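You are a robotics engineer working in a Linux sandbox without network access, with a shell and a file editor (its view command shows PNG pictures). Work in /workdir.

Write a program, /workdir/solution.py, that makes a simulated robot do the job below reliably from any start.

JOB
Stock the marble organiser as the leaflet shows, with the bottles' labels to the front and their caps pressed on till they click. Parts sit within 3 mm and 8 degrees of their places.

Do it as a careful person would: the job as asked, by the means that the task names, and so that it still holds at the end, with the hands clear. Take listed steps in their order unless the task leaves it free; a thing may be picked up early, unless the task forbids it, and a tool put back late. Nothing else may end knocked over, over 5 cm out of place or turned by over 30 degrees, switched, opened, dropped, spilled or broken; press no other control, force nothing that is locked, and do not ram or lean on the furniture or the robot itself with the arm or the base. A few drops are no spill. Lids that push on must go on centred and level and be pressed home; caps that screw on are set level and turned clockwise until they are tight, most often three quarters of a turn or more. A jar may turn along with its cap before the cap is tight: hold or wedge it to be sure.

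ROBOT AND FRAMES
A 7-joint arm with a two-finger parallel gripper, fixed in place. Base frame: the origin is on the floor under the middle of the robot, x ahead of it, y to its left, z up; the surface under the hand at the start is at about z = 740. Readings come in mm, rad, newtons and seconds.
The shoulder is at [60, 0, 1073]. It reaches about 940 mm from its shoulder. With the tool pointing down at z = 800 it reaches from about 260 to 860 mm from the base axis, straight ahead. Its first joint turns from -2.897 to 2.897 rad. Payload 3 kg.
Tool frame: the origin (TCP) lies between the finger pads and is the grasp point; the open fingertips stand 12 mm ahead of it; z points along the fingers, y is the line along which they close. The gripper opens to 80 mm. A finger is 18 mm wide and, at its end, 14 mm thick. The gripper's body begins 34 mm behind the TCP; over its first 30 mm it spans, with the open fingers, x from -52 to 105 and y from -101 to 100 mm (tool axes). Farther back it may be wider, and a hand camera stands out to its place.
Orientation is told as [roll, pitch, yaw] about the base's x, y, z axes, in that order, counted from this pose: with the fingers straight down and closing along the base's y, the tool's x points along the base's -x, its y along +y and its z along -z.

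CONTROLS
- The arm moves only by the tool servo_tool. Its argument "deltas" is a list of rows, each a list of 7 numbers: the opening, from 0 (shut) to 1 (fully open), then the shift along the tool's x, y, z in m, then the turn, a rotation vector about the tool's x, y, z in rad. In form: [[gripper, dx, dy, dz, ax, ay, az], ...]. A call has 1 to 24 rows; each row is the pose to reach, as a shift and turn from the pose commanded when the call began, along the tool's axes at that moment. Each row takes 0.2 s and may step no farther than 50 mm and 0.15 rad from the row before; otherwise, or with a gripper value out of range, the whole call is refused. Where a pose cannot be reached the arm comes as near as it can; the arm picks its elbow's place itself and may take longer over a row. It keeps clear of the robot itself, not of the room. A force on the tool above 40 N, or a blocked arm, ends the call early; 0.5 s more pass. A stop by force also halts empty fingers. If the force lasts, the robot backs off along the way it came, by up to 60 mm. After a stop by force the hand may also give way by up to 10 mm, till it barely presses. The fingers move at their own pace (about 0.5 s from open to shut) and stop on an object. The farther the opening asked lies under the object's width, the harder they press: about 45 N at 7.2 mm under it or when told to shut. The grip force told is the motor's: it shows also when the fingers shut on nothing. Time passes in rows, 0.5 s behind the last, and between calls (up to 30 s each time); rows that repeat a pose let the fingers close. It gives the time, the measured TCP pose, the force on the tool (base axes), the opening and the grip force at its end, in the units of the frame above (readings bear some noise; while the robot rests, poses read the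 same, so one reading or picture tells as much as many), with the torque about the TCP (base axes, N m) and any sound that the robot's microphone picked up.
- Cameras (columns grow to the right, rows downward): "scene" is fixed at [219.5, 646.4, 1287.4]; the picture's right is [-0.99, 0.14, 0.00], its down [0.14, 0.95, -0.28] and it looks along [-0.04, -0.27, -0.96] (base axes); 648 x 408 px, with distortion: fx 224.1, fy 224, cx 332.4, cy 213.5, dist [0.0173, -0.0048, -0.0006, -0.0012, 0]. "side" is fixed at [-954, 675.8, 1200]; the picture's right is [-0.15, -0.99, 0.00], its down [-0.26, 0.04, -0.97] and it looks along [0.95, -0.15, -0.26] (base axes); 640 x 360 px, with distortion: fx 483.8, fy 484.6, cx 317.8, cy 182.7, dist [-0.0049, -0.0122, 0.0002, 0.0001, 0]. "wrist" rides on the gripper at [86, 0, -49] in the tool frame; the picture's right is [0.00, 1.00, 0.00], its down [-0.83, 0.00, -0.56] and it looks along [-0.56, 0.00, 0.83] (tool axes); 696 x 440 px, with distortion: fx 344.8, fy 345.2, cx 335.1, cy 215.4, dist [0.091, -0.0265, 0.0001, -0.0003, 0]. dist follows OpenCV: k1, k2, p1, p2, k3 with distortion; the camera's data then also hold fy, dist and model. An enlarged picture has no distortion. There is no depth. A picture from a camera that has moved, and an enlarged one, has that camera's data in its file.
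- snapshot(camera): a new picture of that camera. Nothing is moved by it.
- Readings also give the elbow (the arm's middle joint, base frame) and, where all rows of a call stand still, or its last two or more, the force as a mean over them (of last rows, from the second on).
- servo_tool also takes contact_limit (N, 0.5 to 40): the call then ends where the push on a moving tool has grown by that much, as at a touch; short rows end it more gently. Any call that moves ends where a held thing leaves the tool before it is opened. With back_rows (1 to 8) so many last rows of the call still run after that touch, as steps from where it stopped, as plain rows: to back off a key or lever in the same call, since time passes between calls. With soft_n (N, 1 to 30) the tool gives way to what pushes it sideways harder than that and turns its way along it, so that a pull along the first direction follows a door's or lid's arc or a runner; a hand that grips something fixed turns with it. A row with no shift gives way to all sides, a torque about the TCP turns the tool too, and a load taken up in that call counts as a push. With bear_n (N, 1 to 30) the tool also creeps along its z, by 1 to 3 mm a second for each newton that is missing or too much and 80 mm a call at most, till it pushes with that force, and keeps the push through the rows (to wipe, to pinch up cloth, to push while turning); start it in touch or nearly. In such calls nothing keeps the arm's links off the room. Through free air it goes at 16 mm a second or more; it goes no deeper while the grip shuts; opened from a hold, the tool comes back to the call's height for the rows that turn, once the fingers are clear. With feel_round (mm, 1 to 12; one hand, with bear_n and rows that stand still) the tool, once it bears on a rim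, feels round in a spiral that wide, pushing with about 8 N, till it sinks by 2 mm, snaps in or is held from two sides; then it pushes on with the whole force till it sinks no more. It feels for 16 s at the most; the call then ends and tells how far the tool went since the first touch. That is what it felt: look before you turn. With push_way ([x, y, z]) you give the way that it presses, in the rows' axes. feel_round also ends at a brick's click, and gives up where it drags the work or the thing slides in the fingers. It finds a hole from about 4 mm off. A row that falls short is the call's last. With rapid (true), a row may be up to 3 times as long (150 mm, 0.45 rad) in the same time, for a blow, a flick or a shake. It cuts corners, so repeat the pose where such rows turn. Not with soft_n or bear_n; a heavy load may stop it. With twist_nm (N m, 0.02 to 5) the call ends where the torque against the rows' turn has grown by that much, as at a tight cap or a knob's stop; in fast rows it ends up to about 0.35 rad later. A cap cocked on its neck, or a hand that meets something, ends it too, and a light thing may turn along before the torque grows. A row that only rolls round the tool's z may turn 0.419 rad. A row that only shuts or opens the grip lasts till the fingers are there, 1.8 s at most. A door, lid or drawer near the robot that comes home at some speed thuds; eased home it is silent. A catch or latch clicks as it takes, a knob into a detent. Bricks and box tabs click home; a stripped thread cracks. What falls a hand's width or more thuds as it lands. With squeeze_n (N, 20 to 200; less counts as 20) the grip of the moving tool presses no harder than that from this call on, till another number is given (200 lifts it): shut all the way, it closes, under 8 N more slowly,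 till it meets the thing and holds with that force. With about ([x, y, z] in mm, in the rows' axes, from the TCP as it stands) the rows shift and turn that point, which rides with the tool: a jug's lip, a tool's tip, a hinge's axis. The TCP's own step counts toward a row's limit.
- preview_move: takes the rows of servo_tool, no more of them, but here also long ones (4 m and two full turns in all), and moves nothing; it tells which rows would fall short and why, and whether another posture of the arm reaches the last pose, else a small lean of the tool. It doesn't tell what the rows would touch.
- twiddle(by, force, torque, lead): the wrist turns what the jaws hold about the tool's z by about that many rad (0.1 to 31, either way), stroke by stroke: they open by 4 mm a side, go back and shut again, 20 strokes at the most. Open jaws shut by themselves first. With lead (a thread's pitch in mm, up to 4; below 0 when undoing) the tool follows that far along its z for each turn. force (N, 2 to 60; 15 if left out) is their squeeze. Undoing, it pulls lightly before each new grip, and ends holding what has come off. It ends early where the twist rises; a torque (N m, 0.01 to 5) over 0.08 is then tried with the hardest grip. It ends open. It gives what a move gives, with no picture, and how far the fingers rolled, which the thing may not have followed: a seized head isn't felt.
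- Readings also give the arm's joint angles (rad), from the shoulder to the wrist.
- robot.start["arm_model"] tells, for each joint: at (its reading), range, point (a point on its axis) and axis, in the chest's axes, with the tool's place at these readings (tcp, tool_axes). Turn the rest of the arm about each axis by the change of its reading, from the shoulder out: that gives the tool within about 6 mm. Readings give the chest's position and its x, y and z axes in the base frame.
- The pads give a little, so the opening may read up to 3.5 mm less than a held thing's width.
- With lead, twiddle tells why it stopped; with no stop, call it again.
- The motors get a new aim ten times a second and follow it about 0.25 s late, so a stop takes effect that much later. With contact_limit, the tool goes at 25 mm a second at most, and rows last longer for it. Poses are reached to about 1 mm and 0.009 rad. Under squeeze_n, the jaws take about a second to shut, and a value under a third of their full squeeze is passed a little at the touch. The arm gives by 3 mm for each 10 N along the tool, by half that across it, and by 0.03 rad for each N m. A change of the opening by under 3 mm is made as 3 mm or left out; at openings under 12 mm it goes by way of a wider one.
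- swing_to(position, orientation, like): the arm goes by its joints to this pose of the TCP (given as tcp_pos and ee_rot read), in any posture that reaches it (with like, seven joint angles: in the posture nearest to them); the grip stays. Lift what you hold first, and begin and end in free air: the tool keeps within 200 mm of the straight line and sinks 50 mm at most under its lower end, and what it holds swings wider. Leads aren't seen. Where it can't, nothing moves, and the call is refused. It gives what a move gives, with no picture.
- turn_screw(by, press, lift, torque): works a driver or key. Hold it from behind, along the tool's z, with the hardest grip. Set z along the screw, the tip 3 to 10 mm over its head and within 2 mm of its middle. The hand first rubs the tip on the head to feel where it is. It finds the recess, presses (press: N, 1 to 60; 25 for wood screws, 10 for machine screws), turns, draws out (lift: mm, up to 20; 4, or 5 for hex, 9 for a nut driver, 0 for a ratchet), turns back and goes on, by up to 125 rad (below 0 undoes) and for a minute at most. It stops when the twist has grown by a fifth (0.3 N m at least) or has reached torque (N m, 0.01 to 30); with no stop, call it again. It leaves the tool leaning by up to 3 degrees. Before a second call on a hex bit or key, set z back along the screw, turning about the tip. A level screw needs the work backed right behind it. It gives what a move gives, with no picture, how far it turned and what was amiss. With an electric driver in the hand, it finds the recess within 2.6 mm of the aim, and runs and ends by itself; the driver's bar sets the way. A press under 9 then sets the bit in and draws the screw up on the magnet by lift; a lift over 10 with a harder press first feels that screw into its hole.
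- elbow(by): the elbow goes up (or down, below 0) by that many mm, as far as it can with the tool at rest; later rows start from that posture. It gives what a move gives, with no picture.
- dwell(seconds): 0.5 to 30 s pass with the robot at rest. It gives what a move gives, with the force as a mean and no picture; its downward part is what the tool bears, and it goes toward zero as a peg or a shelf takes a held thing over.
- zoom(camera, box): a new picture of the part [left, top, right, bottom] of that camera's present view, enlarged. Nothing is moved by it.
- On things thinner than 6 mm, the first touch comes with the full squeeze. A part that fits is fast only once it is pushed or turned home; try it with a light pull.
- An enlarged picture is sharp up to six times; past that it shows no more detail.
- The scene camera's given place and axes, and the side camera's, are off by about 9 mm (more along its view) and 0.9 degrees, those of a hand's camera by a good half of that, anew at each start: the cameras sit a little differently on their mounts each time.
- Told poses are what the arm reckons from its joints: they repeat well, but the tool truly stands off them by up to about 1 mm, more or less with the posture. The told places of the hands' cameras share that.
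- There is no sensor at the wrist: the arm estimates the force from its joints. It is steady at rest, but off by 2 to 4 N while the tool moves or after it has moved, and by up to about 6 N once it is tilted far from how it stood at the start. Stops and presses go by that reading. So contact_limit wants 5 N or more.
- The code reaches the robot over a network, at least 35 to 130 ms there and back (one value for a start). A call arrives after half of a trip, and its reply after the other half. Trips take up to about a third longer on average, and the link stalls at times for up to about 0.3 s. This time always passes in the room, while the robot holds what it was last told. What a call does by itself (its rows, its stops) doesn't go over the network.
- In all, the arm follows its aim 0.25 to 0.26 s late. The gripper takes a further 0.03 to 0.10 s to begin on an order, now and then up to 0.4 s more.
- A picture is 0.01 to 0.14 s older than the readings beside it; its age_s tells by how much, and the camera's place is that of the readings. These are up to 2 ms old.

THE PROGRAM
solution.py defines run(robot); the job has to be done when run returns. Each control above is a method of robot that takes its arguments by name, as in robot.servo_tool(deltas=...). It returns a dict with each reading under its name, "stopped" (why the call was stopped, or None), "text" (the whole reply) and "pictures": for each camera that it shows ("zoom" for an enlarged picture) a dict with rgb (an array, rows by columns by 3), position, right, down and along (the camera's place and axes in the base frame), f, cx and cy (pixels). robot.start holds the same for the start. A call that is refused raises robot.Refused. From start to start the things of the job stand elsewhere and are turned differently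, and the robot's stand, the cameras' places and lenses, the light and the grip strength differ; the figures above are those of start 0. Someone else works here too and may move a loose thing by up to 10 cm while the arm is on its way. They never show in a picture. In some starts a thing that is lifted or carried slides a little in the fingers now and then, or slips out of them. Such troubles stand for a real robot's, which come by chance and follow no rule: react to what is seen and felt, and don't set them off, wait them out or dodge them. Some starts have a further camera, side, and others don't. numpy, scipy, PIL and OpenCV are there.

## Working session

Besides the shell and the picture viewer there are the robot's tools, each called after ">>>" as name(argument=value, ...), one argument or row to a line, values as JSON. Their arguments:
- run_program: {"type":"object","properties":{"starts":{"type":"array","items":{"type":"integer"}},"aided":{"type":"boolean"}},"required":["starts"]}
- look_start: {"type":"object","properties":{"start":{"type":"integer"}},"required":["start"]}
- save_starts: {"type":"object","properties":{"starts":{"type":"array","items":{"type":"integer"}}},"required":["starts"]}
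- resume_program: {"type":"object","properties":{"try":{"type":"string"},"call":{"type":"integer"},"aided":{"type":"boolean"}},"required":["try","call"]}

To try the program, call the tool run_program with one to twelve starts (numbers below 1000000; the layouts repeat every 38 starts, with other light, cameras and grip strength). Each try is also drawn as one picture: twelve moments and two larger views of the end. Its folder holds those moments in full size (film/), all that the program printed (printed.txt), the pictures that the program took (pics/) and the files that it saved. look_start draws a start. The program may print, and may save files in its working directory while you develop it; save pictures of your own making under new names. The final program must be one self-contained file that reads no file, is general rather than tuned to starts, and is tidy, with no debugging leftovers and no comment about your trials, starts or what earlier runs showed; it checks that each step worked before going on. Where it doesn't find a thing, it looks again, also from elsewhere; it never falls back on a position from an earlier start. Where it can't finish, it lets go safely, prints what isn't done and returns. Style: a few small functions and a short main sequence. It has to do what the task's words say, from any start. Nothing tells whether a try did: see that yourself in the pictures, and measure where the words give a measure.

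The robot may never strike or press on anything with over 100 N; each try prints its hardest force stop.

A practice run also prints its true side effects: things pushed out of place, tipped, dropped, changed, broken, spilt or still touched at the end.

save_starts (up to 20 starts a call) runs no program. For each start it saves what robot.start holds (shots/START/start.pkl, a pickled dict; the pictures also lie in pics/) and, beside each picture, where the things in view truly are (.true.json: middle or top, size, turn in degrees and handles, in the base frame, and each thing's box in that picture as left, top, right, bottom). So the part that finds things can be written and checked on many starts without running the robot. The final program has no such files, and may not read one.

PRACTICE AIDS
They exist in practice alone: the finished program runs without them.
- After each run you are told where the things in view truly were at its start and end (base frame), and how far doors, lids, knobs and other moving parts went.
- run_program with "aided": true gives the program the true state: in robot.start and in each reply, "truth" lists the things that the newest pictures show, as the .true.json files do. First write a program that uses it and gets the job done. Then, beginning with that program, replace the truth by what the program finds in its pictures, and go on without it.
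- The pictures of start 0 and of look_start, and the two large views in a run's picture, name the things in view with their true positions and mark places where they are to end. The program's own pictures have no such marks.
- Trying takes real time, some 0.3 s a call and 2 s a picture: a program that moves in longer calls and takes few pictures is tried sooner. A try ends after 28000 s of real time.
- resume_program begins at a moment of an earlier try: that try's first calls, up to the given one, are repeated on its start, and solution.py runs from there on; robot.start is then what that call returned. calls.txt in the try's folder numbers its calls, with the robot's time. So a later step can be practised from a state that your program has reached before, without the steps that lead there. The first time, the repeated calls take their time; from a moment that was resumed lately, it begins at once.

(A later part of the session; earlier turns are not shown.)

```bash
cd /workdir && cat src/a_head.py src/b_data.py src/c_geom.py src/d_see.py
```

```text
"""Stocks the marble organiser: finds each part with the wrist camera, sets it in its recess, checks it.

Lengths are in mm and angles in rad. Poses are 4 x 4 matrices in the base frame. The organiser's frame
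lies on the table under its middle, with x to the right and y to the back as seen from its front.
"""
from dataclasses import dataclass, replace
from functools import cached_property
from itertools import chain, islice, product

import cv2
import numpy as np
from scipy.ndimage import gaussian_filter1d, maximum_filter1d, uniform_filter1d
from scipy.spatial import ConvexHull
from scipy.spatial.transform import Rotation



# ---------------------------------------------------------------- the things

TABLE = 740.0
SLAB, RIM, FLOOR = 18.0, 16.8, 6.0
LABEL = np.radians(124)

# Ranges of hue (degrees), saturation and brightness, the last two as logarithms against the table's grey.
COLOURS = {
    'green': (95, 135, 0.22, 9, -9, 9), 'yellow': (67, 90, 0.40, 9, -9, 9), 'wood': (47, 67, 0.28, 0.9, -9, 9),
    'orange': (15, 47, 0.48, 9, -9, 9), 'brown': (12, 44, 0.13, 0.48, -9, 0.1), 'pink': (-25, 8, 0.23, 9, -9, 9),
    'purple': (-90, -40, 0.14, 9, -9, 9), 'navy': (-140, -110, 0.11, 9, -9, 0), 'blue': (-168, -140, 0.25, 9, -9, 9),
    'teal': (160, 192, 0.19, 9, -9, 9), 'black': (0, 360, 0, 0.12, -9, -0.45),
    'smoke': (135, 210, 0.045, 0.19, -0.9, 0.1), 'white': (30, 90, 0.05, 0.28, -0.25, 9)}


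def drum(width, low, high, top_width=None):
    """A round block: its lower and its upper ring of corners."""
    angles = np.linspace(0, 2 * np.pi, 32, endpoint=False)
    return np.array([np.c_[np.cos(angles) * w / 2, np.sin(angles) * w / 2, 0 * angles + z]
                     for w, z in ((width, low), (top_width or width, high))])


def box(length, width, low, high, x=0.0, y=0.0):
    corners = np.array([[1, -1], [1, 1], [-1, 1], [-1, -1]]) * [length / 2, width / 2] + [x, y]
    return np.array([np.c_[corners, [z] * 4] for z in (low, high)])


STAND, SLOT = box(85, 31, 0, 14), 4.0    # the card's stand, and how high its slot keeps the card


def arc(width, z, span=2 * np.pi):
    """Points on an arc about -y, with the arc's direction and the outward normal at each."""
    angles = np.linspace(-span / 2, span / 2, int(span * width / 5))
    out = np.c_[np.sin(angles), -np.cos(angles), 0 * angles]
    return np.array([out * width / 2 + [0, 0, z], np.cross([0, 0, 1], out), out])


def label_edges():
    sides = [arc(28.2, z, LABEL)[:, [0, -1]] for z in np.arange(19, 48, 1.5)]
    for side in sides:
        side[1] = 0, 0, 1
    return np.hstack([arc(28.2, 18, LABEL), arc(28.2, 48, LABEL), *sides])


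def mouth_edge(width, z, way=1):
    edge = arc(width, z)
    edge[2] = 0, 0, way
    return edge


@dataclass(eq=False)
class Thing:
    """Convex blocks, the body first, in a frame at the middle of the foot; a printed front faces -y."""
    name: str
    colour: str
    blocks: list
    grip: tuple = ()        # width between the fingers, then heights of the grasp point, the best first
    place: tuple = ()       # of the foot, in the frame of the host
    host: 'Thing' = None
    lean: float = 0.0       # towards the front as it is set in, to keep the hand off the bottles
    marks: np.ndarray = None    # further edges on its faces
    pose: np.ndarray = None

    @property
    def round(self):
        return self.blocks[0].shape[1] > 4

    @property
    def labelled(self):
        return self.name.endswith('bottle')

    @property
    def corners(self):
        return np.vstack([block.reshape(-1, 3) for block in self.blocks])

    @property
    def height(self):
        return self.corners[:, 2].max()

    @cached_property
    def centre(self):
        """Height of the centre of mass."""
        volumes = [np.ptp(block, axis=(0, 1)).prod() for block in self.blocks]
        return np.average([block[..., 2].mean() for block in self.blocks], weights=volumes)

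    @property
    def middle(self):
        return shift(*apply(self.pose, [0, 0, self.height / 2]))

    @property
    def lowest(self):
        return apply(self.pose, self.corners)[:, 2].min()

    @property
    def closure(self):
        return self.host is not None and self.host.host is not None

    @property
    def goal(self):
        return self.host.pose @ shift(*self.place)


def stock_list(organiser):
    """The parts in the leaflet's order."""
    def part(name, colour, blocks, grip, x, y, lean=0.0, marks=None):
        return Thing(name, colour, blocks, grip, (x, y, FLOOR), organiser, lean, marks)

    bottle, label = [drum(28, 1.5, 53), drum(28, 53, 55.5, 15.5), drum(14, 55.5, 67)], label_edges()
    bottles = [part(name + ' bottle', colour, bottle, (28, 42, 48), x, 72, marks=label) for name, colour, x in (
        ('shampoo', 'green', -140), ('conditioner', 'blue', -92), ('bath gel', 'yellow', -44), ('lotion', 'pink', 4))]
    caps = [Thing('cap', 'black', [drum(21.6, 0.6, 15.4)], (21, 15, 18), (0, 0, 58), host, marks=mouth_edge(15.5, 0.3, -1))
            for host in bottles]
    glasses = [part('glass', 'smoke', [drum(53.9, 0.8, 77)], (54, 64, 72), x, 66, marks=mouth_edge(48, 77.3))
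               for x in (62, 132)]
    flats = [part('dental kit', 'black', [box(149.6, 19.6, 0.3, 34)], (20, 30, 36), -76, 16, 0.12),
             part('comb', 'purple', [box(149.6, 13.6, 0.3, 40)], (14, 34, 41), -76, -26, 0.07),
             part('shower cap', 'brown', [box(51.6, 17.6, 0.3, 51.8)], (18, 40, 48), -122, -70),
             part('sewing kit', 'teal', [box(63.6, 17.6, 0.3, 43.8)], (18, 34, 42), -38, -70),
             part('card', 'white', [box(64, 3, 0, 55.7)], (3, 46, 52), 98, 4)]
    jars = [part('cotton pad jar', 'navy', [drum(50, 1, 43.2)], (50, 32, 40), 54, -56, marks=mouth_edge(45.2, 43.8)),
            part('bath salts jar', 'orange', [drum(42, 1, 53.2)], (42, 40, 48), 130, -60, marks=mouth_edge(37.3, 53.8))]
    lid = [drum(49.8, 7.5, 10.8), drum(15.8, 10.8, 24), drum(40, 0, 7.5, 43)]
    lids = [Thing('bamboo lid', 'wood', lid, (15, 25, 28), (0, 0, 37), jars[0]),
            Thing('cork', 'wood', [drum(40.6, 8.4, 19.8), drum(33, 0, 8.4, 35)], (41, 22, 25), (0, 0, 46), jars[1])]
    return bottles + caps + glasses + flats + jars + lids


def furnish():
    """The organiser, the leaflet, the card's stand and the parts, all still without a pose."""
    organiser = Thing('organiser', 'white', [box(344, 212, SLAB, SLAB)])
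    parts = stock_list(organiser)
    for part in parts:
        if not part.closure:
            length, width = np.ptp(part.corners, axis=0)[:2].round() + 2
            rim = drum(width, RIM, RIM) if part.round else box(length, width, RIM, RIM)
            organiser.blocks.append(rim + [*part.place[:2], 0])
    leaflet = Thing('leaflet', 'white', [np.array([box(405, 170, 3, 3, y=85)[0], box(405, 4, 275, 275, y=168)[0]])])
    return organiser, leaflet, Thing('stand', 'wood', [STAND]), parts


# ---------------------------------------------------------------- poses

DOWN = np.diag([-1.0, 1, -1, 1])
inv, norm = np.linalg.inv, np.linalg.norm


def shift(x=0.0, y=0.0, z=0.0):
    pose = np.eye(4)
    pose[:3, 3] = x, y, z
    return pose


def turn(x=0.0, y=0.0, z=0.0):
    pose = np.eye(4)
    pose[:3, :3] = cv2.Rodrigues(np.array([x, y, z], float))[0]
    return pose


def nudge(step):
    """Pose from three shifts and a rotation vector."""
    return shift(*step[:3]) @ turn(*step[3:])


def standing(x, y, z=0.0, yaw=0.0):
    return shift(x, y, z) @ turn(z=yaw)


def apply(pose, points):
    """Points moved by a pose, or by each of a stack of poses."""
    moved = np.asarray(points, float) @ np.swapaxes(pose[..., :3, :3], -1, -2)
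    return moved + (pose[:3, 3] if pose.ndim == 2 else pose[:, None, :3, 3])


def rotvec(pose):
    return Rotation.from_matrix(pose[..., :3, :3]).as_rotvec()


def yaw_of(pose):
    return np.arctan2(pose[1, 0] - pose[0, 1], pose[0, 0] + pose[1, 1])


def tilt_of(pose):
    return np.arccos(np.clip(pose[..., 2, 2], -1, 1))


def wrap(angle, middle=0.0):
    return (angle - middle + np.pi) % (2 * np.pi) - np.pi + middle


def unit(vectors):
    return vectors / (norm(vectors, axis=-1, keepdims=True) + 1e-9)


def apart(a, b):
    """Level distance between two poses."""
    return norm(a[:2, 3] - b[:2, 3])


# ---------------------------------------------------------------- pictures

def sample(image, pixels, how=cv2.INTER_LINEAR):
    """Values of an image at a two-dimensional array of pixel places; zero outside it."""
    return cv2.remap(image, pixels.astype(np.float32), None, how)


class View:
    """A picture with the place of its camera and the things of the hand that show in it."""

    def __init__(self, picture, fingers=(), mount=np.eye(4), bias=np.zeros(3)):
        self.told = shift(*(picture['position'] - bias))
        self.told[:3, :3] = Rotation.from_matrix(np.c_[picture['right'], picture['down'], picture['along']]).as_matrix()
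        self.pose = self.told @ mount
        self.focal, self.middle = [picture['f'], picture.get('fy', picture['f'])], [picture['cx'], picture['cy']]
        self.lens = picture.get('dist', [0] * 5)
        self.image = np.float32(picture['rgb'] / 255) ** 2.2
        self.free = np.zeros(self.image.shape[:2], np.uint8)
        self.free[2:-2, 2:-2] = 1
        for block in fingers:
            self.paint(self.free, block, 0)

    def project(self, points):
        local = (points - self.pose[:3, 3]) @ self.pose[:3, :3]
        flat = local[..., :2] / np.maximum(local[..., 2:], 1)
        x, y = np.clip(flat[..., 0], -1.3, 1.3), np.clip(flat[..., 1], -1, 1)
        r2, (k1, k2, p1, p2) = x * x + y * y, self.lens[:4]
        radial = r2 * (k1 + k2 * r2) + 2 * (p1 * y + p2 * x)
        return (flat + np.stack([x * radial + p2 * r2, y * radial + p1 * r2], -1)) * self.focal + self.middle

    def paint(self, mask, corners, value):
        corners = corners.reshape(-1, 3)
        if ((corners - self.pose[:3, 3]) @ self.pose[:3, 2]).max() > 1:
            hull = cv2.convexHull(np.int32(np.clip(self.project(corners), -30000, 30000).round()))
            cv2.fillConvexPoly(mask, hull, value)

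    def takes_in(self, thing):
        at = self.project(apply(thing.pose, thing.corners))
        return (at.max(0) > 0).all() and (at.min(0) < self.free.shape[::-1]).all()

    def name_colours(self, grey):
        """Gives each pixel the number of its colour in COLOURS, counted from 1."""
        r, g, b = np.moveaxis(np.log(cv2.blur(self.image, (3, 3)) / grey + 0.02) / 2.2, 2, 0)
        hue, strength, light = np.degrees(np.arctan2(g - b, r - g)), np.hypot(r - g, g - b), (r + g + b) / 3
        self.colours = np.zeros_like(self.free)
        for number, (h0, h1, s0, s1, l0, l1) in enumerate(COLOURS.values(), 1):
            within = ((hue - h0) % 360 <= h1 - h0) & (s0 <= strength) & (strength < s1) & (l0 < light) & (light < l1)
            self.colours[within] = number
        self.colours[(self.image.max(2) > 0.9) & (strength < 0.1)] = len(COLOURS)

    def shows(self, colour):
        return np.uint8(self.colours == 1 + list(COLOURS).index(colour))

    def covered(self, things):
        mask = np.zeros_like(self.free)
        for thing in things:
            for block in thing.blocks if thing.pose is not None else ():
                self.paint(mask, apply(thing.pose, block), 1)
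        return mask

    def open_to(self, thing, others):
        """Mask of the picture where nothing is known to stand in front of a thing."""
        return self.free & ~self.covered(o for o in others if o is not thing and hides(o, thing, self.pose))


def hides(other, thing, camera):
    if other.pose is None or other.name == 'organiser':
        return False
    above = other.lowest - thing.lowest
    return (thing.name == 'organiser' or above > 25
            or above > -25 and apart(other.middle, camera) < apart(thing.middle, camera))


def block_edges(block, eye, step):
    """Points along the edges of a convex block that show from eye, and the edges' directions."""
    low, high = block
    after = np.roll(block, -1, 1)
    facing = (np.cross(after[0] - low, high - low) * (eye - low)).sum(1) > 0
    top, foot, side = facing | (eye[2] > high[0, 2]), facing | (eye[2] < low[0, 2]), facing != np.roll(facing, 1)
    starts, ends = np.r_[high[top], low[foot], low[side]], np.r_[after[1][top], after[0][foot], high[side]]
    counts = np.ceil(norm(ends - starts, axis=1) / step).astype(int)
    edge = np.repeat(np.arange(len(counts)), counts)
    share = (np.arange(len(edge)) - (np.cumsum(counts) - counts)[edge] + 0.5) / counts[edge]
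    return starts[edge] + share[:, None] * (ends - starts)[edge], unit(ends - starts)[edge]


def brim(thing):
    """The height up to which a thing is hidden by the recess or the jar that it stands in."""
    foot = thing.pose[2, 3] if tilt_of(thing.pose) < 0.45 else 0
    if 1.5 < foot - TABLE < SLAB - 2 and thing.lowest > TABLE + 1.5:
        return TABLE + SLAB + 1
    return foot + 7 if thing.colour == 'wood' and foot > TABLE + 30 else 0


def outline(view, thing, others):
    """The edge points of a thing (in its own frame) that a view shows, and their normals in the picture."""
    mask, eye, found = view.open_to(thing, others), apply(inv(thing.pose), view.pose[:3, 3]), []
    edges = [(*block_edges(block, eye, max(2.5, np.ptp(block[..., 1]) / 40)), block)
             for block in sorted(thing.blocks, key=lambda block: abs(block[..., 2].mean() - eye[2]))]
    if thing.marks is not None:
        points, ways, out = thing.marks
        facing = (unit(eye - points) * out).sum(1) > 0.25
        edges[:0] = [(points[facing], ways[facing], None)] * facing.any().item()
    for points, ways, block in edges:
        at = view.project(apply(thing.pose, points))
        normals = unit(view.project(apply(thing.pose, points + 0.1 * ways)) - at)[:, ::-1] * [1, -1]
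        across = at[:, None] + normals[:, None] * np.array([-3, 0, 3])[:, None]
        keep = sample(mask, across, cv2.INTER_NEAREST).all(1) & (apply(thing.pose, points)[:, 2] > brim(thing))
        found.append((points[keep], normals[keep]))
        if block is not None and np.ptp(block[..., 2]):
            view.paint(mask, apply(thing.pose, block), 0)
    return [np.vstack(column) for column in zip(*found)]


def contrast(view, at, normals, offsets):
    """How sharply the colour changes at these offsets along each normal."""
    line = at[:, None] + np.r_[offsets[:2] - 1, offsets, offsets[-2:] + 1][:, None] * normals[:, None]
    colours = sum(sample(view.image, line + k * normals[:, None, ::-1] * [1, -1]) for k in (-1, 0, 1)) / 3
    level = uniform_filter1d(colours.mean(2, keepdims=True), 31, axis=1)[:, 2:-2]
    change = 110 * (colours[:, 4:] - colours[:, :-4]) / np.sqrt(level + 0.005)
    return np.sqrt((change ** 2).mean(2) + 3 * change.var(2))


def edge_pixels(sights, pose, mount_step):
    """Where the edge points fall for this pose of their thing and this step of the camera on its mount."""
    return np.vstack([view.project(apply(view.pose @ inv(view.pose @ nudge(mount_step)) @ pose, points))
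                      for view, points, _ in sights])


def search_step(strength, slopes, spread):
    """The step within about this spread that lays the most edge points on strong edges."""
    rows, middle = np.arange(len(slopes)), strength.shape[1] // 2
    best, random = np.zeros(len(spread)), np.random.default_rng(0)
    for scale in (1, 0.35, 0.12):
        steps = best + np.r_[[0 * best], random.uniform(-scale, scale, (1500, len(spread)))] * spread
        near = gaussian_filter1d(strength / (strength + 15), max(1, scale * middle / 10), axis=1)
        hits = np.clip(2 * steps @ slopes.T + middle + 0.5, 0, 2 * middle).astype(int)
        best = steps[near[rows, hits].sum(1).argmax()]
    return best


def settle_step(strength, slopes, spread, offsets):
    """The small step that pulls the edge points onto the edges next to them."""
    rows, step = np.arange(len(slopes)), np.zeros(len(spread))
    before, after = np.roll(strength, 1, 1), np.roll(strength, -1, 1)
    peaks = np.where((strength > before) & (strength >= after), strength ** 2 / (strength ** 2 + 200), 0)
    peaks[:, [0, -1]] = 0
    peaks *= strength / (strength.max(1, keepdims=True) + 1e-3)
    places = offsets + 0.25 * (after - before) / np.maximum(2 * strength - before - after, 1e-3)
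    for width in np.geomspace(offsets[-1] * 0.7, 0.8, 8):
        pull = peaks / (1 + ((places - (slopes @ step)[:, None]) / width) ** 2) ** 2
        nearest = pull.argmax(1)
        weighted = slopes.T * pull[rows, nearest]
        step = np.linalg.solve(weighted @ slopes + np.diag(4 / spread ** 2), weighted @ places[rows, nearest])
    return step


def align(thing, views, others, spread, widths=(0, 4, 3), pivot=None):
    """Moves a thing so that its edges lie on those in the views; returns the share of them that do.

    spread tells how far it may be off along and about the axes of pivot (else its own); six more terms
    free the camera on its mount. widths tells how many pixels far each pass looks; 0 searches the spread.
    """
    spread = np.r_[spread, np.zeros(12 - len(spread))]
    terms, pivot = np.flatnonzero(spread), thing.pose if pivot is None else pivot

    def moved(step):
        return pivot @ nudge(step[:6]) @ inv(pivot) @ thing.pose

    for width in widths:
        sights = [(view, *outline(view, thing, others)) for view in views if view.takes_in(thing)]
        sights = [sight for sight in sights if len(sight[1]) > 8]
        if not sights:
            return 0.0
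        at, normals = edge_pixels(sights, thing.pose, np.zeros(6)), np.vstack([sight[2] for sight in sights])
        slopes = np.array([((edge_pixels(sights, moved(step), step[6:]) - at) * normals).sum(1) * 1e4
                           for step in np.eye(12)[terms] * 1e-4]).T
        far = width or int(np.clip(np.percentile(abs(slopes) @ spread[terms], 80), 4, 70))
        offsets = np.arange(-far, far + 0.1, 0.5)
        strength = np.vstack([contrast(view, view.project(apply(thing.pose, points)), normal, offsets)
                              for view, points, normal in sights])
        step = np.zeros(12)
        step[terms] = (settle_step(strength, slopes, spread[terms], offsets) if width
                       else search_step(strength, slopes, spread[terms]))
        thing.pose = moved(step)
        for view in views:
            view.pose = view.pose @ nudge(step[6:])
    peak = strength[:, abs(offsets) <= 1].max(1)
    return np.sum((peak > 6) & (peak > 0.9 * strength.max(1))) / (len(peak) + 10)


def colour_share(thing, views, others):
    """The share of a thing's visible face that has its colour, and how many pixels of it are visible."""
    hits = total = 0
    for view in views:
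        mask = view.covered([thing]) & view.open_to(thing, others)
        hits, total = hits + np.count_nonzero(mask & view.shows(thing.colour)), total + np.count_nonzero(mask)
    return hits / (total + 1), total


def label_turn(bottle, views, others):
    """The turn about its axis that brings a bottle's -y to the middle of its label."""
    angles = np.radians(np.arange(-180, 180, 2))
    normals = np.c_[np.sin(angles), -np.cos(angles), 0 * angles]
    points = apply(bottle.pose, 14 * normals[:, None] + np.outer(np.arange(22, 42, 2), [0, 0, 1]))
    paper, weight = np.zeros((2, len(angles)))
    for view in views:
        sight, pixels = view.pose[:3, 3] - points, view.project(points)
        facing = (unit(sight) * (normals @ bottle.pose[:3, :3].T)[:, None]).sum(2) - 0.15
        worth = sample(view.open_to(bottle, others), pixels) * facing.clip(0) * (300 / norm(sight, axis=2)) ** 2
        paper += (worth * (1 - 2 * sample(np.float32(view.shows(bottle.colour)), pixels))).sum(1)
        weight += worth.sum(1)
    fit = np.clip((LABEL / 2 - abs(wrap(angles - angles[:, None]))) / 0.25, -1, 1) @ (paper / (weight + 1))
    return angles[fit.argmax()]


# ---------------------------------------------------------------- finding things

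CELL = 3.0
GRID = np.dstack(np.meshgrid(np.arange(-700, 700, CELL), np.arange(-215, 520, CELL), 0.0))


def table_grey(views, frame):
    spots = apply(frame, GRID[10:170:6, 50:-50:6])
    return np.median(np.vstack([sample(v.image, v.project(spots))[sample(v.free, v.project(spots)) > 0]
                                for v in views]), axis=0)


def organiser_guess(view, organiser):
    """The best match in a view for the slab with its dark recesses: its score and its pose."""
    step = 4.0
    plane = np.dstack(np.meshgrid(np.arange(-300, 1100, step), np.arange(-1000, 1000, step), TABLE + SLAB))
    grey = sample(np.sqrt(view.image.mean(2)) * view.free, view.project(plane))
    matches = []
    for yaw in np.radians(np.arange(-180, 180, 3)):
        window, pattern = np.zeros((2, 111, 111), np.float32)
        for image, block, value in [(window, box(368, 236, 0, 0), 1), (pattern, organiser.blocks[0], 1),
                                    *((pattern, rim, 0) for rim in organiser.blocks[1:])]:
            cv2.fillConvexPoly(image, np.int32((apply(turn(z=yaw), block[0])[:, :2] / step + 55).round()), value)
        n = window.sum()
        pattern = (pattern - pattern.sum() / n) * window
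        variance = cv2.filter2D(grey ** 2, -1, window) - cv2.filter2D(grey, -1, window) ** 2 / n
        score = cv2.filter2D(grey, -1, pattern) / np.sqrt((pattern ** 2).sum() * (variance.clip(0) + n * 4e-4))
        matches.append((score.max(), standing(*plane.reshape(-1, 3)[score.argmax(), :2], TABLE, yaw)))
    return max(matches, key=lambda match: match[0])


def colour_map(thing, points, views, others):
    """How well the views agree that there is the thing's colour at each of an array of points."""
    tally, organiser = np.zeros((*points.shape[:-1], 2), np.float32), others[0]
    alike = ([replace(organiser, blocks=organiser.blocks[1:])] if thing.colour in ('black', 'smoke')
             else [o for o in others if o is not thing and o.colour == thing.colour])
    for view in views:
        clear = view.free & ~cv2.dilate(view.covered(alike + [o for o in others if o is not thing and o.grip]), np.ones((5, 5)))
        pixels = view.project(points.reshape(-1, *points.shape[-2:]))
        tally += sample(cv2.merge([view.shows(thing.colour) & clear, clear]), pixels, cv2.INTER_NEAREST).reshape(tally.shape)
    return (tally[..., 0] / (tally[..., 1] + 0.7)) ** 2


def footprint_kernel(corners):
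    """A kernel that rewards colour within a footprint and punishes it in a band around."""
    half = int(abs(corners).max() / CELL) + 5
    inside = np.zeros((2 * half + 1,) * 2, np.uint8)
    cv2.fillConvexPoly(inside, cv2.convexHull(np.int32((corners / CELL + half).round())), 1)
    band = cv2.dilate(inside, np.ones((9, 9))) - cv2.dilate(inside, np.ones((3, 3)))
    return np.float32(inside / inside.sum() - 0.7 * band / band.sum())


def candidates(thing, views, others, on_slab=False):
    """Likely poses of a thing on the table, by its colour and footprint, the likeliest first."""
    body, turns = thing.blocks[0], np.radians([0] if thing.round else np.arange(0, 180, 6))
    if thing.name == 'leaflet':
        body, turns = box(405, 60, 5, 40, y=45), np.radians(np.arange(-40, 41, 4))
    frame, heights = others[0].pose, np.interp([0.2, 0.5, 0.8], [0, 1], [body[..., 2].min(), body[..., 2].max()])
    floor = GRID + [0, 0, SLAB] * (abs(GRID) < others[0].corners.max(0)).all(2, keepdims=True)
    agreement = colour_map(thing, apply(frame, floor + np.outer(heights, [0, 0, 1])[:, None, None]), views, others).mean(0)
    scores = np.array([cv2.filter2D(agreement, -1, footprint_kernel(apply(turn(z=yaw), body.reshape(-1, 3))[:, :2]))
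                       for yaw in turns])
    for other in others[on_slab:]:
        if other is not thing and other.pose is not None and (thing.name, other.name) != ('card', 'stand'):
            cells = np.int32(((apply(inv(frame) @ other.pose, other.corners) - GRID[0, 0])[:, :2] / CELL).round())
            taken = cv2.fillConvexPoly(np.zeros(GRID.shape[:2], np.uint8), cv2.convexHull(cells), 1)
            scores[:, cv2.distanceTransform(1 - taken, cv2.DIST_L2, 3) * CELL < np.ptp(body, axis=(0, 1))[:2].min() / 2] = -1
    while scores.max() > 0.06:
        k, row, column = np.unravel_index(scores.argmax(), scores.shape)
        yield frame @ standing(*GRID[row, column, :2], SLOT * (thing.name == 'card'), turns[k])
        scores[:, norm(GRID - GRID[row, column], axis=2) < 25] = -1


def spot(thing, views, others):
    """Sets a thing's pose to the candidate that fits the views best, or to None if none fits."""
    best, best_pose, far = 0, None, min(25, 5 + np.ptp(thing.corners[:, 0]) / 15)
    blocks = thing.blocks + [STAND - [0, 0, SLOT]] * (thing.name == 'card')
    for pose in islice(candidates(thing, views, others), 12):
        trial = replace(thing, pose=pose, blocks=blocks, marks=None if thing.labelled else thing.marks)
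        share = align(trial, views, others, [far, far, 0, 0, 0, 0 if thing.round else 0.15], (0, 0, 4, 3))
        weight = (share - 0.45) * sum(len(outline(view, trial, others)[0]) for view in views)
        if weight > best and colour_share(trial, views, others)[0] > 0.2:
            best, best_pose = weight, trial.pose
        if best > 60:
            break
    thing.pose = best_pose
    return best
```

```bash
cd /workdir && cat src/e_kin.py src/e_lost.py src/f_plan.py
```

```text
# ---------------------------------------------------------------- the arm's geometry

SHOULDER = np.array([60.0, 0, 1073])
UPPER_ARM, FOREARM, WRIST = np.array([82.5, 0, 316]), np.array([-82.5, 0, 384]), np.array([-88, 0, 206.9])
LINKS = [(SHOULDER, 2), ((), 1), ((), 2), (UPPER_ARM, 1), (FOREARM, 2), ((), 1), (WRIST, 2)]
REACH = 716.0


def link_poses(joints):
    """The poses of the seven links for each of a stack of postures; the last link's is the tool's."""
    poses = [np.eye(4)]
    for (offset, axis), angles in zip(LINKS, joints.T):
        link = np.tile(shift(*offset), (len(angles), 1, 1))
        link[:, :3, :3] = Rotation.from_rotvec(np.outer(angles, np.eye(3)[axis])).as_matrix()
        poses.append(poses[-1] @ link)
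    return np.array(poses[1:])


def flat_posture(poses):
    """Joint angles, as if the arm lay in one upright plane, and the wrist's place from the shoulder."""
    a, b, along = norm(UPPER_ARM), norm(FOREARM), poses[:, :3, 2]
    flange = poses[:, :3, 3] - WRIST[2] * along - SHOULDER
    across = unit(np.cross(flange, along))
    wrist = flange + WRIST[0] * np.cross(along, across)
    d = norm(wrist, axis=1)
    lean = -np.arccos(np.clip((a * a + d * d - b * b) / (2 * a * d), -1, 1)) - np.arcsin(UPPER_ARM[0] / a)
    bend = np.arccos(np.clip((d * d - a * a - b * b) / (2 * a * b), -1, 1))
    bend += np.arcsin(UPPER_ARM[0] / a) - np.arcsin(FOREARM[0] / b)
    pitch = np.arccos((wrist * along).sum(1) / d) - lean - bend
    spin = wrap(np.arctan2((across * poses[:, :3, 0]).sum(1), (across * poses[:, :3, 1]).sum(1)), -np.pi / 4)
    base = np.arctan2(wrist[:, 1], wrist[:, 0])
    return np.c_[base, lean + np.arccos(wrist[:, 2] / d), 0 * d, bend, 0 * d, pitch, spin], wrist


def posture(poses):
    """The joint angles next to the flat posture that reach each pose."""
    joints = flat_posture(poses)[0]
    for _ in range(12):
        links = link_poses(joints)
        axes = np.array([link[:, :3, axis] for link, (_, axis) in zip(links, LINKS)])
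        slopes = np.dstack([np.cross(axes, links[-1, :, :3, 3] - links[:, :, :3, 3]) / 300, axes]).transpose(1, 2, 0)
        miss = np.c_[(poses - links[-1])[:, :3, 3] / 300, rotvec(poses @ inv(links[-1]))]
        joints += np.clip((np.linalg.pinv(slopes, 0.01) @ miss[..., None])[..., 0], -0.25, 0.25)
    return joints


def in_reach(poses):
    joints, wrist = flat_posture(poses)
    d = norm(wrist, axis=1)
    return ((d < REACH) & (d > 225) & (norm(wrist[:, :2], axis=1) > 130) & (abs(joints[:, 0]) < 2.7)
            & (joints[:, 5] > -0.3) & (abs(joints[:, 6] + np.pi / 4) < 2.7))


# ---------------------------------------------------------------- clearance

def finger_blocks(opening, extra=0.0):
    return [box(18 + 2 * extra, width + 2 * extra, low, high + extra, y=side * (opening + width) / 2)
            for side in (-1, 1) for width, low, high in ((14.5, -8, 12), (20, -18, -8), (26, -34, -18))]


def skin(blocks, step=7.0):
    """Points spread over the faces of some blocks."""
    points = []
    for low, high in blocks:
        counts = np.ceil(norm(np.roll(low, -1, 0) - low, axis=1) / step).astype(int)
        low, high = (np.vstack([np.linspace(a, b, n, endpoint=False)
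                                for a, b, n in zip(ring, np.roll(ring, -1, 0), counts)]) for ring in (low, high))
        points.append(np.linspace(low, high, 2 + int(norm(high[0] - low[0]) / step)).reshape(-1, 3))
        points += [np.linspace(ring, ring.mean(0), 4)[1:3].reshape(-1, 3) for ring in (low, high)]
    return np.vstack(points)


HAND = np.r_[skin([box(40, 202, -46, -34), box(14, 202, -34, -34), box(24, 40, -60, -44, x=-41), box(40, 30, -84, -46, x=91)]),
             skin([box(64, 202, -108, -60), box(76, 30, -90, -60, x=38), drum(180, -145, -108)], 20)]


def hand_points(opening):
    return np.r_[HAND, skin(finger_blocks(opening), 5)]


class Relief:
    """Height maps of some things, with the things widened by each of three margins."""
    CELL, MARGINS = 1.5, (2, 6, 14)

    def __init__(self, things):
        slices = []
        for thing in things:
            for block in thing.blocks if thing.pose is not None else ():
                rings = np.linspace(*apply(thing.pose, block), 20 if thing.name == 'leaflet' else 2)
                slices += [np.r_[pair] for pair in zip(rings, rings[1:])]
        heights = np.zeros((1600, 1600), np.float32)
        for corners in sorted(slices, key=lambda c: c[:, 2].max()):
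            cv2.fillConvexPoly(heights, cv2.convexHull(self.cells(corners)), corners[:, 2].max())
        self.maps = [cv2.dilate(heights, cv2.getStructuringElement(cv2.MORPH_ELLIPSE, (2 * n + 1,) * 2))
                     for n in (round(margin / self.CELL) for margin in self.MARGINS)]

    def cells(self, points):
        return np.int32(np.clip(points[..., :2] / self.CELL + [500.5, 800.5], 0, 1599))

    def room(self, poses, points):
        """For each margin and each tool pose: how far these points and the wrist stay above the things."""
        wrist = flat_posture(poses)[1][:, None] + SHOULDER + drum(170, -80, -80)[0]
        points = np.concatenate([apply(poses, points), wrist], 1)
        cells = self.cells(points)
        room = np.array([(points[..., 2] - level[cells[..., 1], cells[..., 0]]).min(1) for level in self.maps])
        return np.where(points[..., 2].min(1) > TABLE + 1.5, room, -99)


def raised(poses, by):
    return shift(z=by) @ poses


def hand_costs(poses, opening, relief):
    """What it costs to bring the hand straight down to each pose: more the tighter, infinite if it can't be."""
    costs = np.full(poses.shape[:-2], np.inf)
    poses, flat = poses.reshape(-1, 4, 4), costs.reshape(-1)
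    for batch in np.array_split(np.flatnonzero(in_reach(poses) & in_reach(raised(poses, HOVER))), 6):
        if len(batch):
            room = relief.room(poses[batch], hand_points(opening))
            flat[batch] = (np.where(room[0] < 2, np.inf, 0) + 2 * np.clip(1 - room[1] / 6, 0, 1) + 0.6 * (room[2] < 12)
                           + 0.05 * abs(flat_posture(poses[batch])[0][:, 6]))
    return costs


def route(start, end, points, relief, middle):
    """Poses between which the arm can swing with these points of the hand well clear of the things."""
    options = []
    for via, level in product(([], [middle]), range(760, 1150, 25)):
        stops = np.array([raised(pose, max(0, level - pose[2, 3])) for pose in [start, *via, end]])
        joints = posture(stops)
        path = link_poses(np.vstack([np.linspace(a, b, 60) for a, b in zip(joints, joints[1:])]))[-1]
        room = min(relief.room(path, points)[2].min(), apply(path, points)[..., 2].min() - TABLE)
        options.append((in_reach(stops).all(), min(room, 22), -len(options), stops))
        if options[-1][:2] == (True, 22):
            break
    return max(options)[-1]


# ---------------------------------------------------------------- finding a part that has fallen

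SPACE = np.stack(np.meshgrid(*[np.arange(-120, 120, 2.5)] * 2, np.arange(0, 165, 2.5), indexing='ij'), -1)


def sites(part, views, others):
    """Places on the table or the slab where a part may lie, the likeliest first."""
    low, width, length = np.sort(np.ptp(part.blocks[0], axis=(0, 1)))
    flat = replace(part, blocks=[box(length, width, 0, low)], pose=None)
    return candidates(flat, views, others, on_slab=True)


def turned(part, pose, by):
    """A part's pose when it is turned about the middle of its body."""
    middle = shift(z=part.blocks[0][..., 2].mean())
    return pose @ middle @ by @ inv(middle)


def fill_space(part, space, site, rest, level):
    """The pose round a site in which a part best fills the space of its colour.

    The part lies on the given level, turned as rest tells; with no level it may lean in any way.
    """
    random, lean = np.random.default_rng(int(rest.sum() * 99)), level is None
    points = random.choice(skin(part.blocks, 4), 150) - [0, 0, part.height / 2]
    half, low = abs(points).max(0), TABLE if lean else level
    inner, outer = points * np.maximum(1 - 1.5 / half, 0), points * (1 + 6 / half)

    def filled(points):
        cells = np.clip((points - site[:3, 3] - SPACE[0, 0, 0]) / 2.5 + 1.5, 0, np.array(space.shape) - 1)
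        return space[tuple(cells.astype(int).transpose(2, 0, 1))].mean(1)

    poses, worth = np.tile(raised(site, 25) @ rest, (1500, 1, 1)), np.full(1500, -9.0)
    for scale in np.r_[20, np.geomspace(2, 0.1, 60)]:
        trials, steps = poses.copy(), random.normal(0, scale, (len(poses), 6))
        trials[:, :3, 3] += steps[:, :3] * min(3, (10 + half.max() / 4) / scale)
        trials[:, :3, :3] = Rotation.from_rotvec(steps[:, 3:] * [lean, lean, 1] / 6).as_matrix() @ poses[:, :3, :3]
        sunk = low - apply(trials, points)[..., 2].min(1)
        trials[:, 2, 3] += sunk.clip(0) if lean else sunk
        scores = (filled(apply(trials, inner)) - 0.7 * filled(apply(trials, outer))
                  - 0.04 * (norm((trials - site)[:, :2, 3], axis=1) / half.max()) ** 2)
        poses[scores > worth], worth = trials[scores > worth], np.maximum(scores, worth)
        best = np.argsort(-worth)[:max(30, int(len(poses) * 0.8))]
        poses, worth = poses[best], worth[best]
    return poses[0] @ shift(z=-part.height / 2)


def print_gain(part, views, others):
    """How much more print a carton or card shows on the upper part of its faces than on the lower."""
    gain = 0
    for view in views:
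        eye, clear = apply(inv(part.pose), view.pose[:3, 3]), view.open_to(part, others)
        y = np.sign(eye[1]) * part.grip[0] / 2
        bands = [np.stack(np.meshgrid(np.arange(-17, 17, 0.5), y, np.linspace(*band, 12) * part.height), -1)[0]
                 for band in ((0.66, 0.84), (0.16, 0.34))]
        pixels = [view.project(apply(part.pose, band)) for band in bands]
        upper, lower = (np.mean(abs(np.diff(sample(np.sqrt(view.image), at), axis=0)).mean(2) * sample(clear, at)[1:])
                        for at in pixels)
        gain += (upper - lower) * max(0, abs(unit(eye)[1]) - 0.2)
    return gain


def weigh(part, pose, views, others, spread):
    """Fits a part from a rough pose; returns the weight of the evidence, the share of its edges found and the pose."""
    trial = replace(part, pose=pose, marks=None if part.labelled else part.marks)
    align(trial, views, others, spread, (0, 0), trial.middle)
    share = align(trial, views, others, [3, 3, 1.5, 0.04, 0.04, 0.06], (5, 3, 3), trial.middle)
    share *= trial.lowest > TABLE - 3 and colour_share(trial, views, others)[0] > 0.12
    count = sum(len(outline(view, trial, others)[0]) for view in views)
    return (share - 0.3) * count, share, trial.pose


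def any_way_up(part, views, others, site):
    """The pose round a site, upright or not, that fits the views best, with the share of edges found."""
    site, fits, flips = shift(*site[:2, 3], TABLE), [], np.radians((0, 180, 90, 270) if part.round else (0,))
    space = np.pad(colour_map(part, site[:3, 3] + SPACE, views, others), 1)
    rests, free = [np.eye(4), turn(y=np.pi / 2), turn(x=np.pi / 2)], [5, 5, 5, 0.15, 0.15, 0.15]
    for rest, level in [*product(rests[:3 - part.round], (TABLE, TABLE + SLAB)), *product(rests, [None])]:
        rough = fill_space(part, space, site, rest, level)
        for pose in (turned(part, rough, turn(x=flip)) for flip in flips):
            pose = raised(pose, level - replace(part, pose=pose).lowest if level else 0)
            fits.append(weigh(part, pose, views, others, [7, 7, 0, 0, 0, 0.2] if level else free))
    for jolt in np.random.default_rng(0).normal(0, 0.2, (8, 3)):
        _, share, best = max(fits, key=lambda fit: fit[0])
        if 0.35 < share < 0.6:
            fits += [weigh(part, turned(part, best, turn(*jolt) @ turn(x=flip)), views, others, free) for flip in flips[:2]]
    return max(fits, key=lambda fit: fit[0])[1:]


def mouth_gain(part, views, others):
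    """How plainly the inner edge of a mouth shows on the end of a round part that should have it."""
    points, _, out = part.marks
    spokes = apply(part.pose, points[:, None] + unit(points * [1, 1, 0])[:, None] * np.arange(-3, 1.1, 0.25)[:, None])
    gain = weight = 0
    for view in views:
        sight, pixels = apply(inv(part.pose), view.pose[:3, 3]) - points.mean(0), view.project(spokes)
        clear = sample(view.open_to(part, others), pixels).all(1)
        if clear.any():
            worth = clear.mean() * (max(0, unit(sight) @ out[0] - 0.15) / norm(sight)) ** 2
            change = np.ptp(np.log(sample(view.image, pixels[clear]) + 0.004), axis=1).mean(1)
            gain, weight = gain + worth * np.median(change), weight + worth
    return gain / weight if weight else 0.15


def right_way_round(part, views, others):
    """Of the poses that a part's outline can't tell apart, the one that fits its print or its mouth."""
    if part.round and (part.labelled or part.marks is None or abs(part.pose[2, 2]) > 0.5):
        return part.pose
    square = not part.round and abs(np.ptp(part.corners[:, 0]) - part.height) < 2
    poses = [turned(part, part.pose, turn(y=k * np.pi / 2)) for k in range(0, 4, 1 if square else 2)]
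    gain = mouth_gain if part.round else print_gain
    return max(poses, key=lambda pose: gain(replace(part, pose=pose), views, others))


# ---------------------------------------------------------------- choosing a grip

HOVER = 60.0
PARKING = 7.0     # what it costs to park a part and take it anew
WIDEST = 68.0     # what the fingers take with room to spare
UP = np.array([0, 0, 1.0])
PITCHES = np.array([turn(y=pitch) for pitch in np.radians(np.arange(0, 360, 3))])


@dataclass
class Plan:
    grasp: np.ndarray       # the tool in the part's frame, as it takes the part
    width: float            # of the part between the fingers
    opening: float
    hold: np.ndarray        # the same once the fingers have shut on the part
    target: np.ndarray      # where the part goes in its host's frame; None to park it for a better grip


def holds(part):
    """Tool poses on a part by heading and variant, and what each variant costs."""
    length = np.ptp(part.corners[:, 0])
    variants = [(pitch, grip, x) for pitch in np.radians(np.arange(-45, 46, 7.5)) for grip in enumerate(part.grip[1:])
                for x in ({0, 7 * np.sign(pitch) * (abs(pitch) > 0.5)} if part.round
                          else np.array([0, -0.22, 0.22, -0.44, 0.44]) * (length - 10))]
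    poses = np.array([shift(x, 0, height) @ turn(y=pitch) @ DOWN for pitch, (_, height), x in variants])
    costs = np.array([4 * abs(pitch) + 8 * pitch ** 2 + rank + abs(x) / (2 if part.round else 20)
                      for pitch, (rank, _), x in variants])
    return np.array([turn(z=yaw) @ poses for yaw in np.radians(np.arange(0, 360, 15 if part.round else 180))]), costs


def pick_costs(part, grasps, opening, around):
    costs = hand_costs(part.pose @ grasps, opening, around)
    fine = np.isfinite(costs)
    if fine.any():
        costs[fine] += np.where(Relief([part]).room(part.pose @ grasps[fine], hand_points(opening))[0] < 1, np.inf, 0)
    return costs


def seat(part):
    """The pose, in its host's frame, in which a part is let go."""
    return shift(*part.place) @ shift(z=7 + 25 * part.lean) @ turn(x=part.lean) @ shift(z=-7)


def choose(part, around):
    """The cheapest way to take a part; a carton in a tight spot may be taken askew and parked first."""
    poses, costs = holds(part)
    drops = hand_costs(part.host.pose @ seat(part) @ poses, part.grip[0] + 7, around) + costs
    best, plan = np.inf, None
    for roll in np.radians([0] if part.round or part.name == 'card' else [0, -8, 8, -16, 16, -24, 24]):
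        opening = min(80, part.grip[0] + 16 + 45 * abs(roll))
        grasps, held = (shift(y=6 * r, z=abs(r) * part.grip[0] / 2) @ turn(x=r) @ poses for r in (roll, roll / 2))
        ways = [(PARKING + 15 * abs(roll), None)] * (part.name != 'card')
        ways += [(np.roll(drops, -k, 0), seat(part) @ turn(z=2 * np.pi * k / len(poses)))
                 for k in range(0 if roll else 1 if part.labelled or part.name == 'card' else len(poses))]
        picks = pick_costs(part, grasps, opening, around) + costs
        for extra, target in ways:
            at = np.unravel_index((picks + extra).argmin(), picks.shape)
            if (picks + extra)[at] < best:
                best, plan = (picks + extra)[at], Plan(grasps[at], part.grip[0], opening, held[at], target)
        if best < PARKING:
            break
    return plan


def rests(part, grasps, width):
    """Poses over the origin in which a part can be left on a table, and their costs for each of some grasps.

    The grasps close along one line, about which the part is turned. Let go, it tips on as long as that lowers its
    centre; each quarter turn that it is then still off upright costs more parking.
    """
    closing, level = grasps[0, :3, 1].round(9 if part.round else 0), np.eye(4)
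    up = UP if abs(closing[2]) < 0.5 else np.array([1.0, 0, 0])
    level[:3, :3] = np.cross(closing, up), closing, up
    poses = PITCHES @ level @ shift(z=-part.centre)
    heights = -apply(poses, part.corners)[..., 2].min(1)
    poses[:, 2, 3] += heights
    starts = ends = np.arange(len(poses))
    for _ in range(30):
        ends = ends + np.argmin([heights.take(ends + k, mode='wrap') + 1e-3 * abs(k) for k in (-1, 0, 1)], 0) - 1
    _, y, z = poses[ends % len(poses), 2, :3].T
    turns = 1 - (z > 0.9) + (z < -0.5) + (abs(y) > 0.9) * (np.ptp(part.corners[:, 0]) > WIDEST)
    tools, tipping = poses @ grasps[:, None], abs(ends - starts) * 2 * np.pi / len(poses)
    body, fingers = ((tools[..., 2, :3] @ points.T).min(2) + tools[..., 2, 3]
                     for points in (HAND[ConvexHull(HAND).vertices], np.reshape(finger_blocks(width + 7), (-1, 3))))
    costs = 2 * PARKING * maximum_filter1d(turns, 3, mode='wrap') + 12 * tipping + 3 * tilt_of(tools @ DOWN) ** 2
    return poses, np.where((body > 6) & (fingers > 2), costs + 2 * (body < 12), np.inf)


def side_holds(part):
    """For each line along which the fingers may close on a part: its width there, tool poses on it and their costs."""
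    spin = turn(z=part.round * np.arctan2(part.pose[2, 1], part.pose[2, 0]))
    frames = [turn(z=yaw) for yaw in np.radians(np.arange(0, 360, 30 if part.round else 90))]
    for frame in spin @ [*frames, turn(x=np.pi / 2), turn(x=-np.pi / 2)]:
        body, across = apply(inv(frame), part.blocks[0].reshape(-1, 3)), part.corners @ frame[:3, 1]
        middle = frame @ shift(body[:, 0].mean(), (across.min() + across.max()) / 2, body[:, 2].mean())
        reach, skew = np.maximum(np.ptp(body, axis=0)[::2] / 2 - 3, 0.1), abs(part.pose[2] @ frame[:, 1])
        if np.ptp(across) < WIDEST and skew < 0.45:
            reach[0] = 3 if part.round else reach[0]
            spots = np.array([*product((-1, 0, 1) if part.round else (-1, -0.5, 0, 0.5, 1), (-1, -0.5, 0, 0.5, 1))])
            pitches = PITCHES[::2][tilt_of(part.pose @ frame @ PITCHES[::2] @ DOWN) < 1.05]
            depths = [pitches @ shift(z=-back) for back in (0, 5, 9)]
            if part.name == 'card':    # lying flat, it is reached only by the lowest corners of the fingertips
                sides = np.clip(90 * (part.pose @ frame @ pitches)[:, 2, 0], -9, 9)
                depths.append(pitches @ [shift(side, 0, -13.5) for side in sides])
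            grasps = np.array([middle @ shift(x, 0, z) @ depth for x, z in spots * reach for depth in depths])
            costs = (abs(spots) == 1).sum(1) + norm(spots * reach, axis=1) / 30 + 6 * skew
            costs = np.add.outer(costs, 1.1 * np.arange(len(depths))).reshape(-1, 1)
            yield np.ptp(across), grasps.reshape(-1, 4, 4), (costs + 3 * tilt_of(part.pose @ grasps @ DOWN) ** 2).ravel()


def tumble(part, around):
    """The cheapest way to take a part that has fallen and to leave it nearer to upright, or at least in the open."""
    best, plan = np.inf, None
    for width, grasps, costs in side_holds(part):
        costs = costs + rests(part, grasps, width)[1].min(1)
        for opening, extra in (min(80, width + 16), 0), (width + 8, 3):
            hopeful = np.flatnonzero(costs + extra < best)
            totals = pick_costs(part, grasps[hopeful], opening, around) + costs[hopeful] + extra
            if totals.min(initial=np.inf) < best:
                grasp = grasps[hopeful[totals.argmin()]] @ shift(z=2.5 * (part.name == 'card'))
                best, plan = totals.min(), Plan(grasp, width, opening, grasp, None)
    return plan


def free_spots(size, near, around, frame):
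    """Places on the table with room all round, well within reach; the roomiest first."""
    spots = apply(frame, GRID[15:150:5, 60:-60:5].reshape(-1, 3))
    cells, radius = around.cells(spots), norm(spots[:, :2] - SHOULDER[:2], axis=1)
    room = cv2.distanceTransform(np.uint8(around.maps[0] == 0), cv2.DIST_L2, 5)[cells[:, 1], cells[:, 0]] * around.CELL
    usable = (room > size + 5) & (apply(inv(frame), spots)[:, 1] > size - 180) & (radius > 370) & (radius < 730)
    score = np.where(usable, np.minimum(room - size, 70) - 0.04 * norm(spots - near[:3, 3], axis=1), -np.inf)
    while np.isfinite(score.max()):
        yield spots[score.argmax()]
        score[norm(spots - spots[score.argmax()], axis=1) < 70] = -np.inf


def parking(part, hold, width, around, frame):
    """A free place on the table for a held part, with room for the hand now and, if it lies, to stand it up later."""
    poses, (prices,) = rests(part, inv(hold)[None], width)
    for rest in poses[prices.argsort()[:min(12, np.isfinite(prices).sum())]]:
        size = norm(apply(rest, part.corners)[:, :2], axis=1).max()
        spots = [*islice(free_spots(size, part.pose, around, frame), 8)] or [(*part.middle[:2, 3], TABLE)]
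        places = np.array([standing(*spot, yaw) for spot in spots for yaw in np.radians(np.arange(0, 360, 20))])
        costs = hand_costs(places @ rest @ inv(hold), width + 7, around) + np.linspace(0, 1.5, len(places))
        if tilt_of(rest) > 1:
            leaning = standing(0, 0, 25, np.arctan2(rest[1, 2], rest[0, 2])) @ turn(y=0.7)
            later = np.array([places @ leaning @ turn(z=spin) @ DOWN for spin in (0, np.pi)])
            costs += hand_costs(later, width + 16, around).clip(0, 4).sum(0)
        spins = flat_posture(np.r_[[part.pose], places @ rest] @ inv(hold))[0][:, 6]
        if np.isfinite(costs).any():
            return places[(costs + 0.5 * abs(spins[1:] - spins[0])).argmin()] @ rest
```

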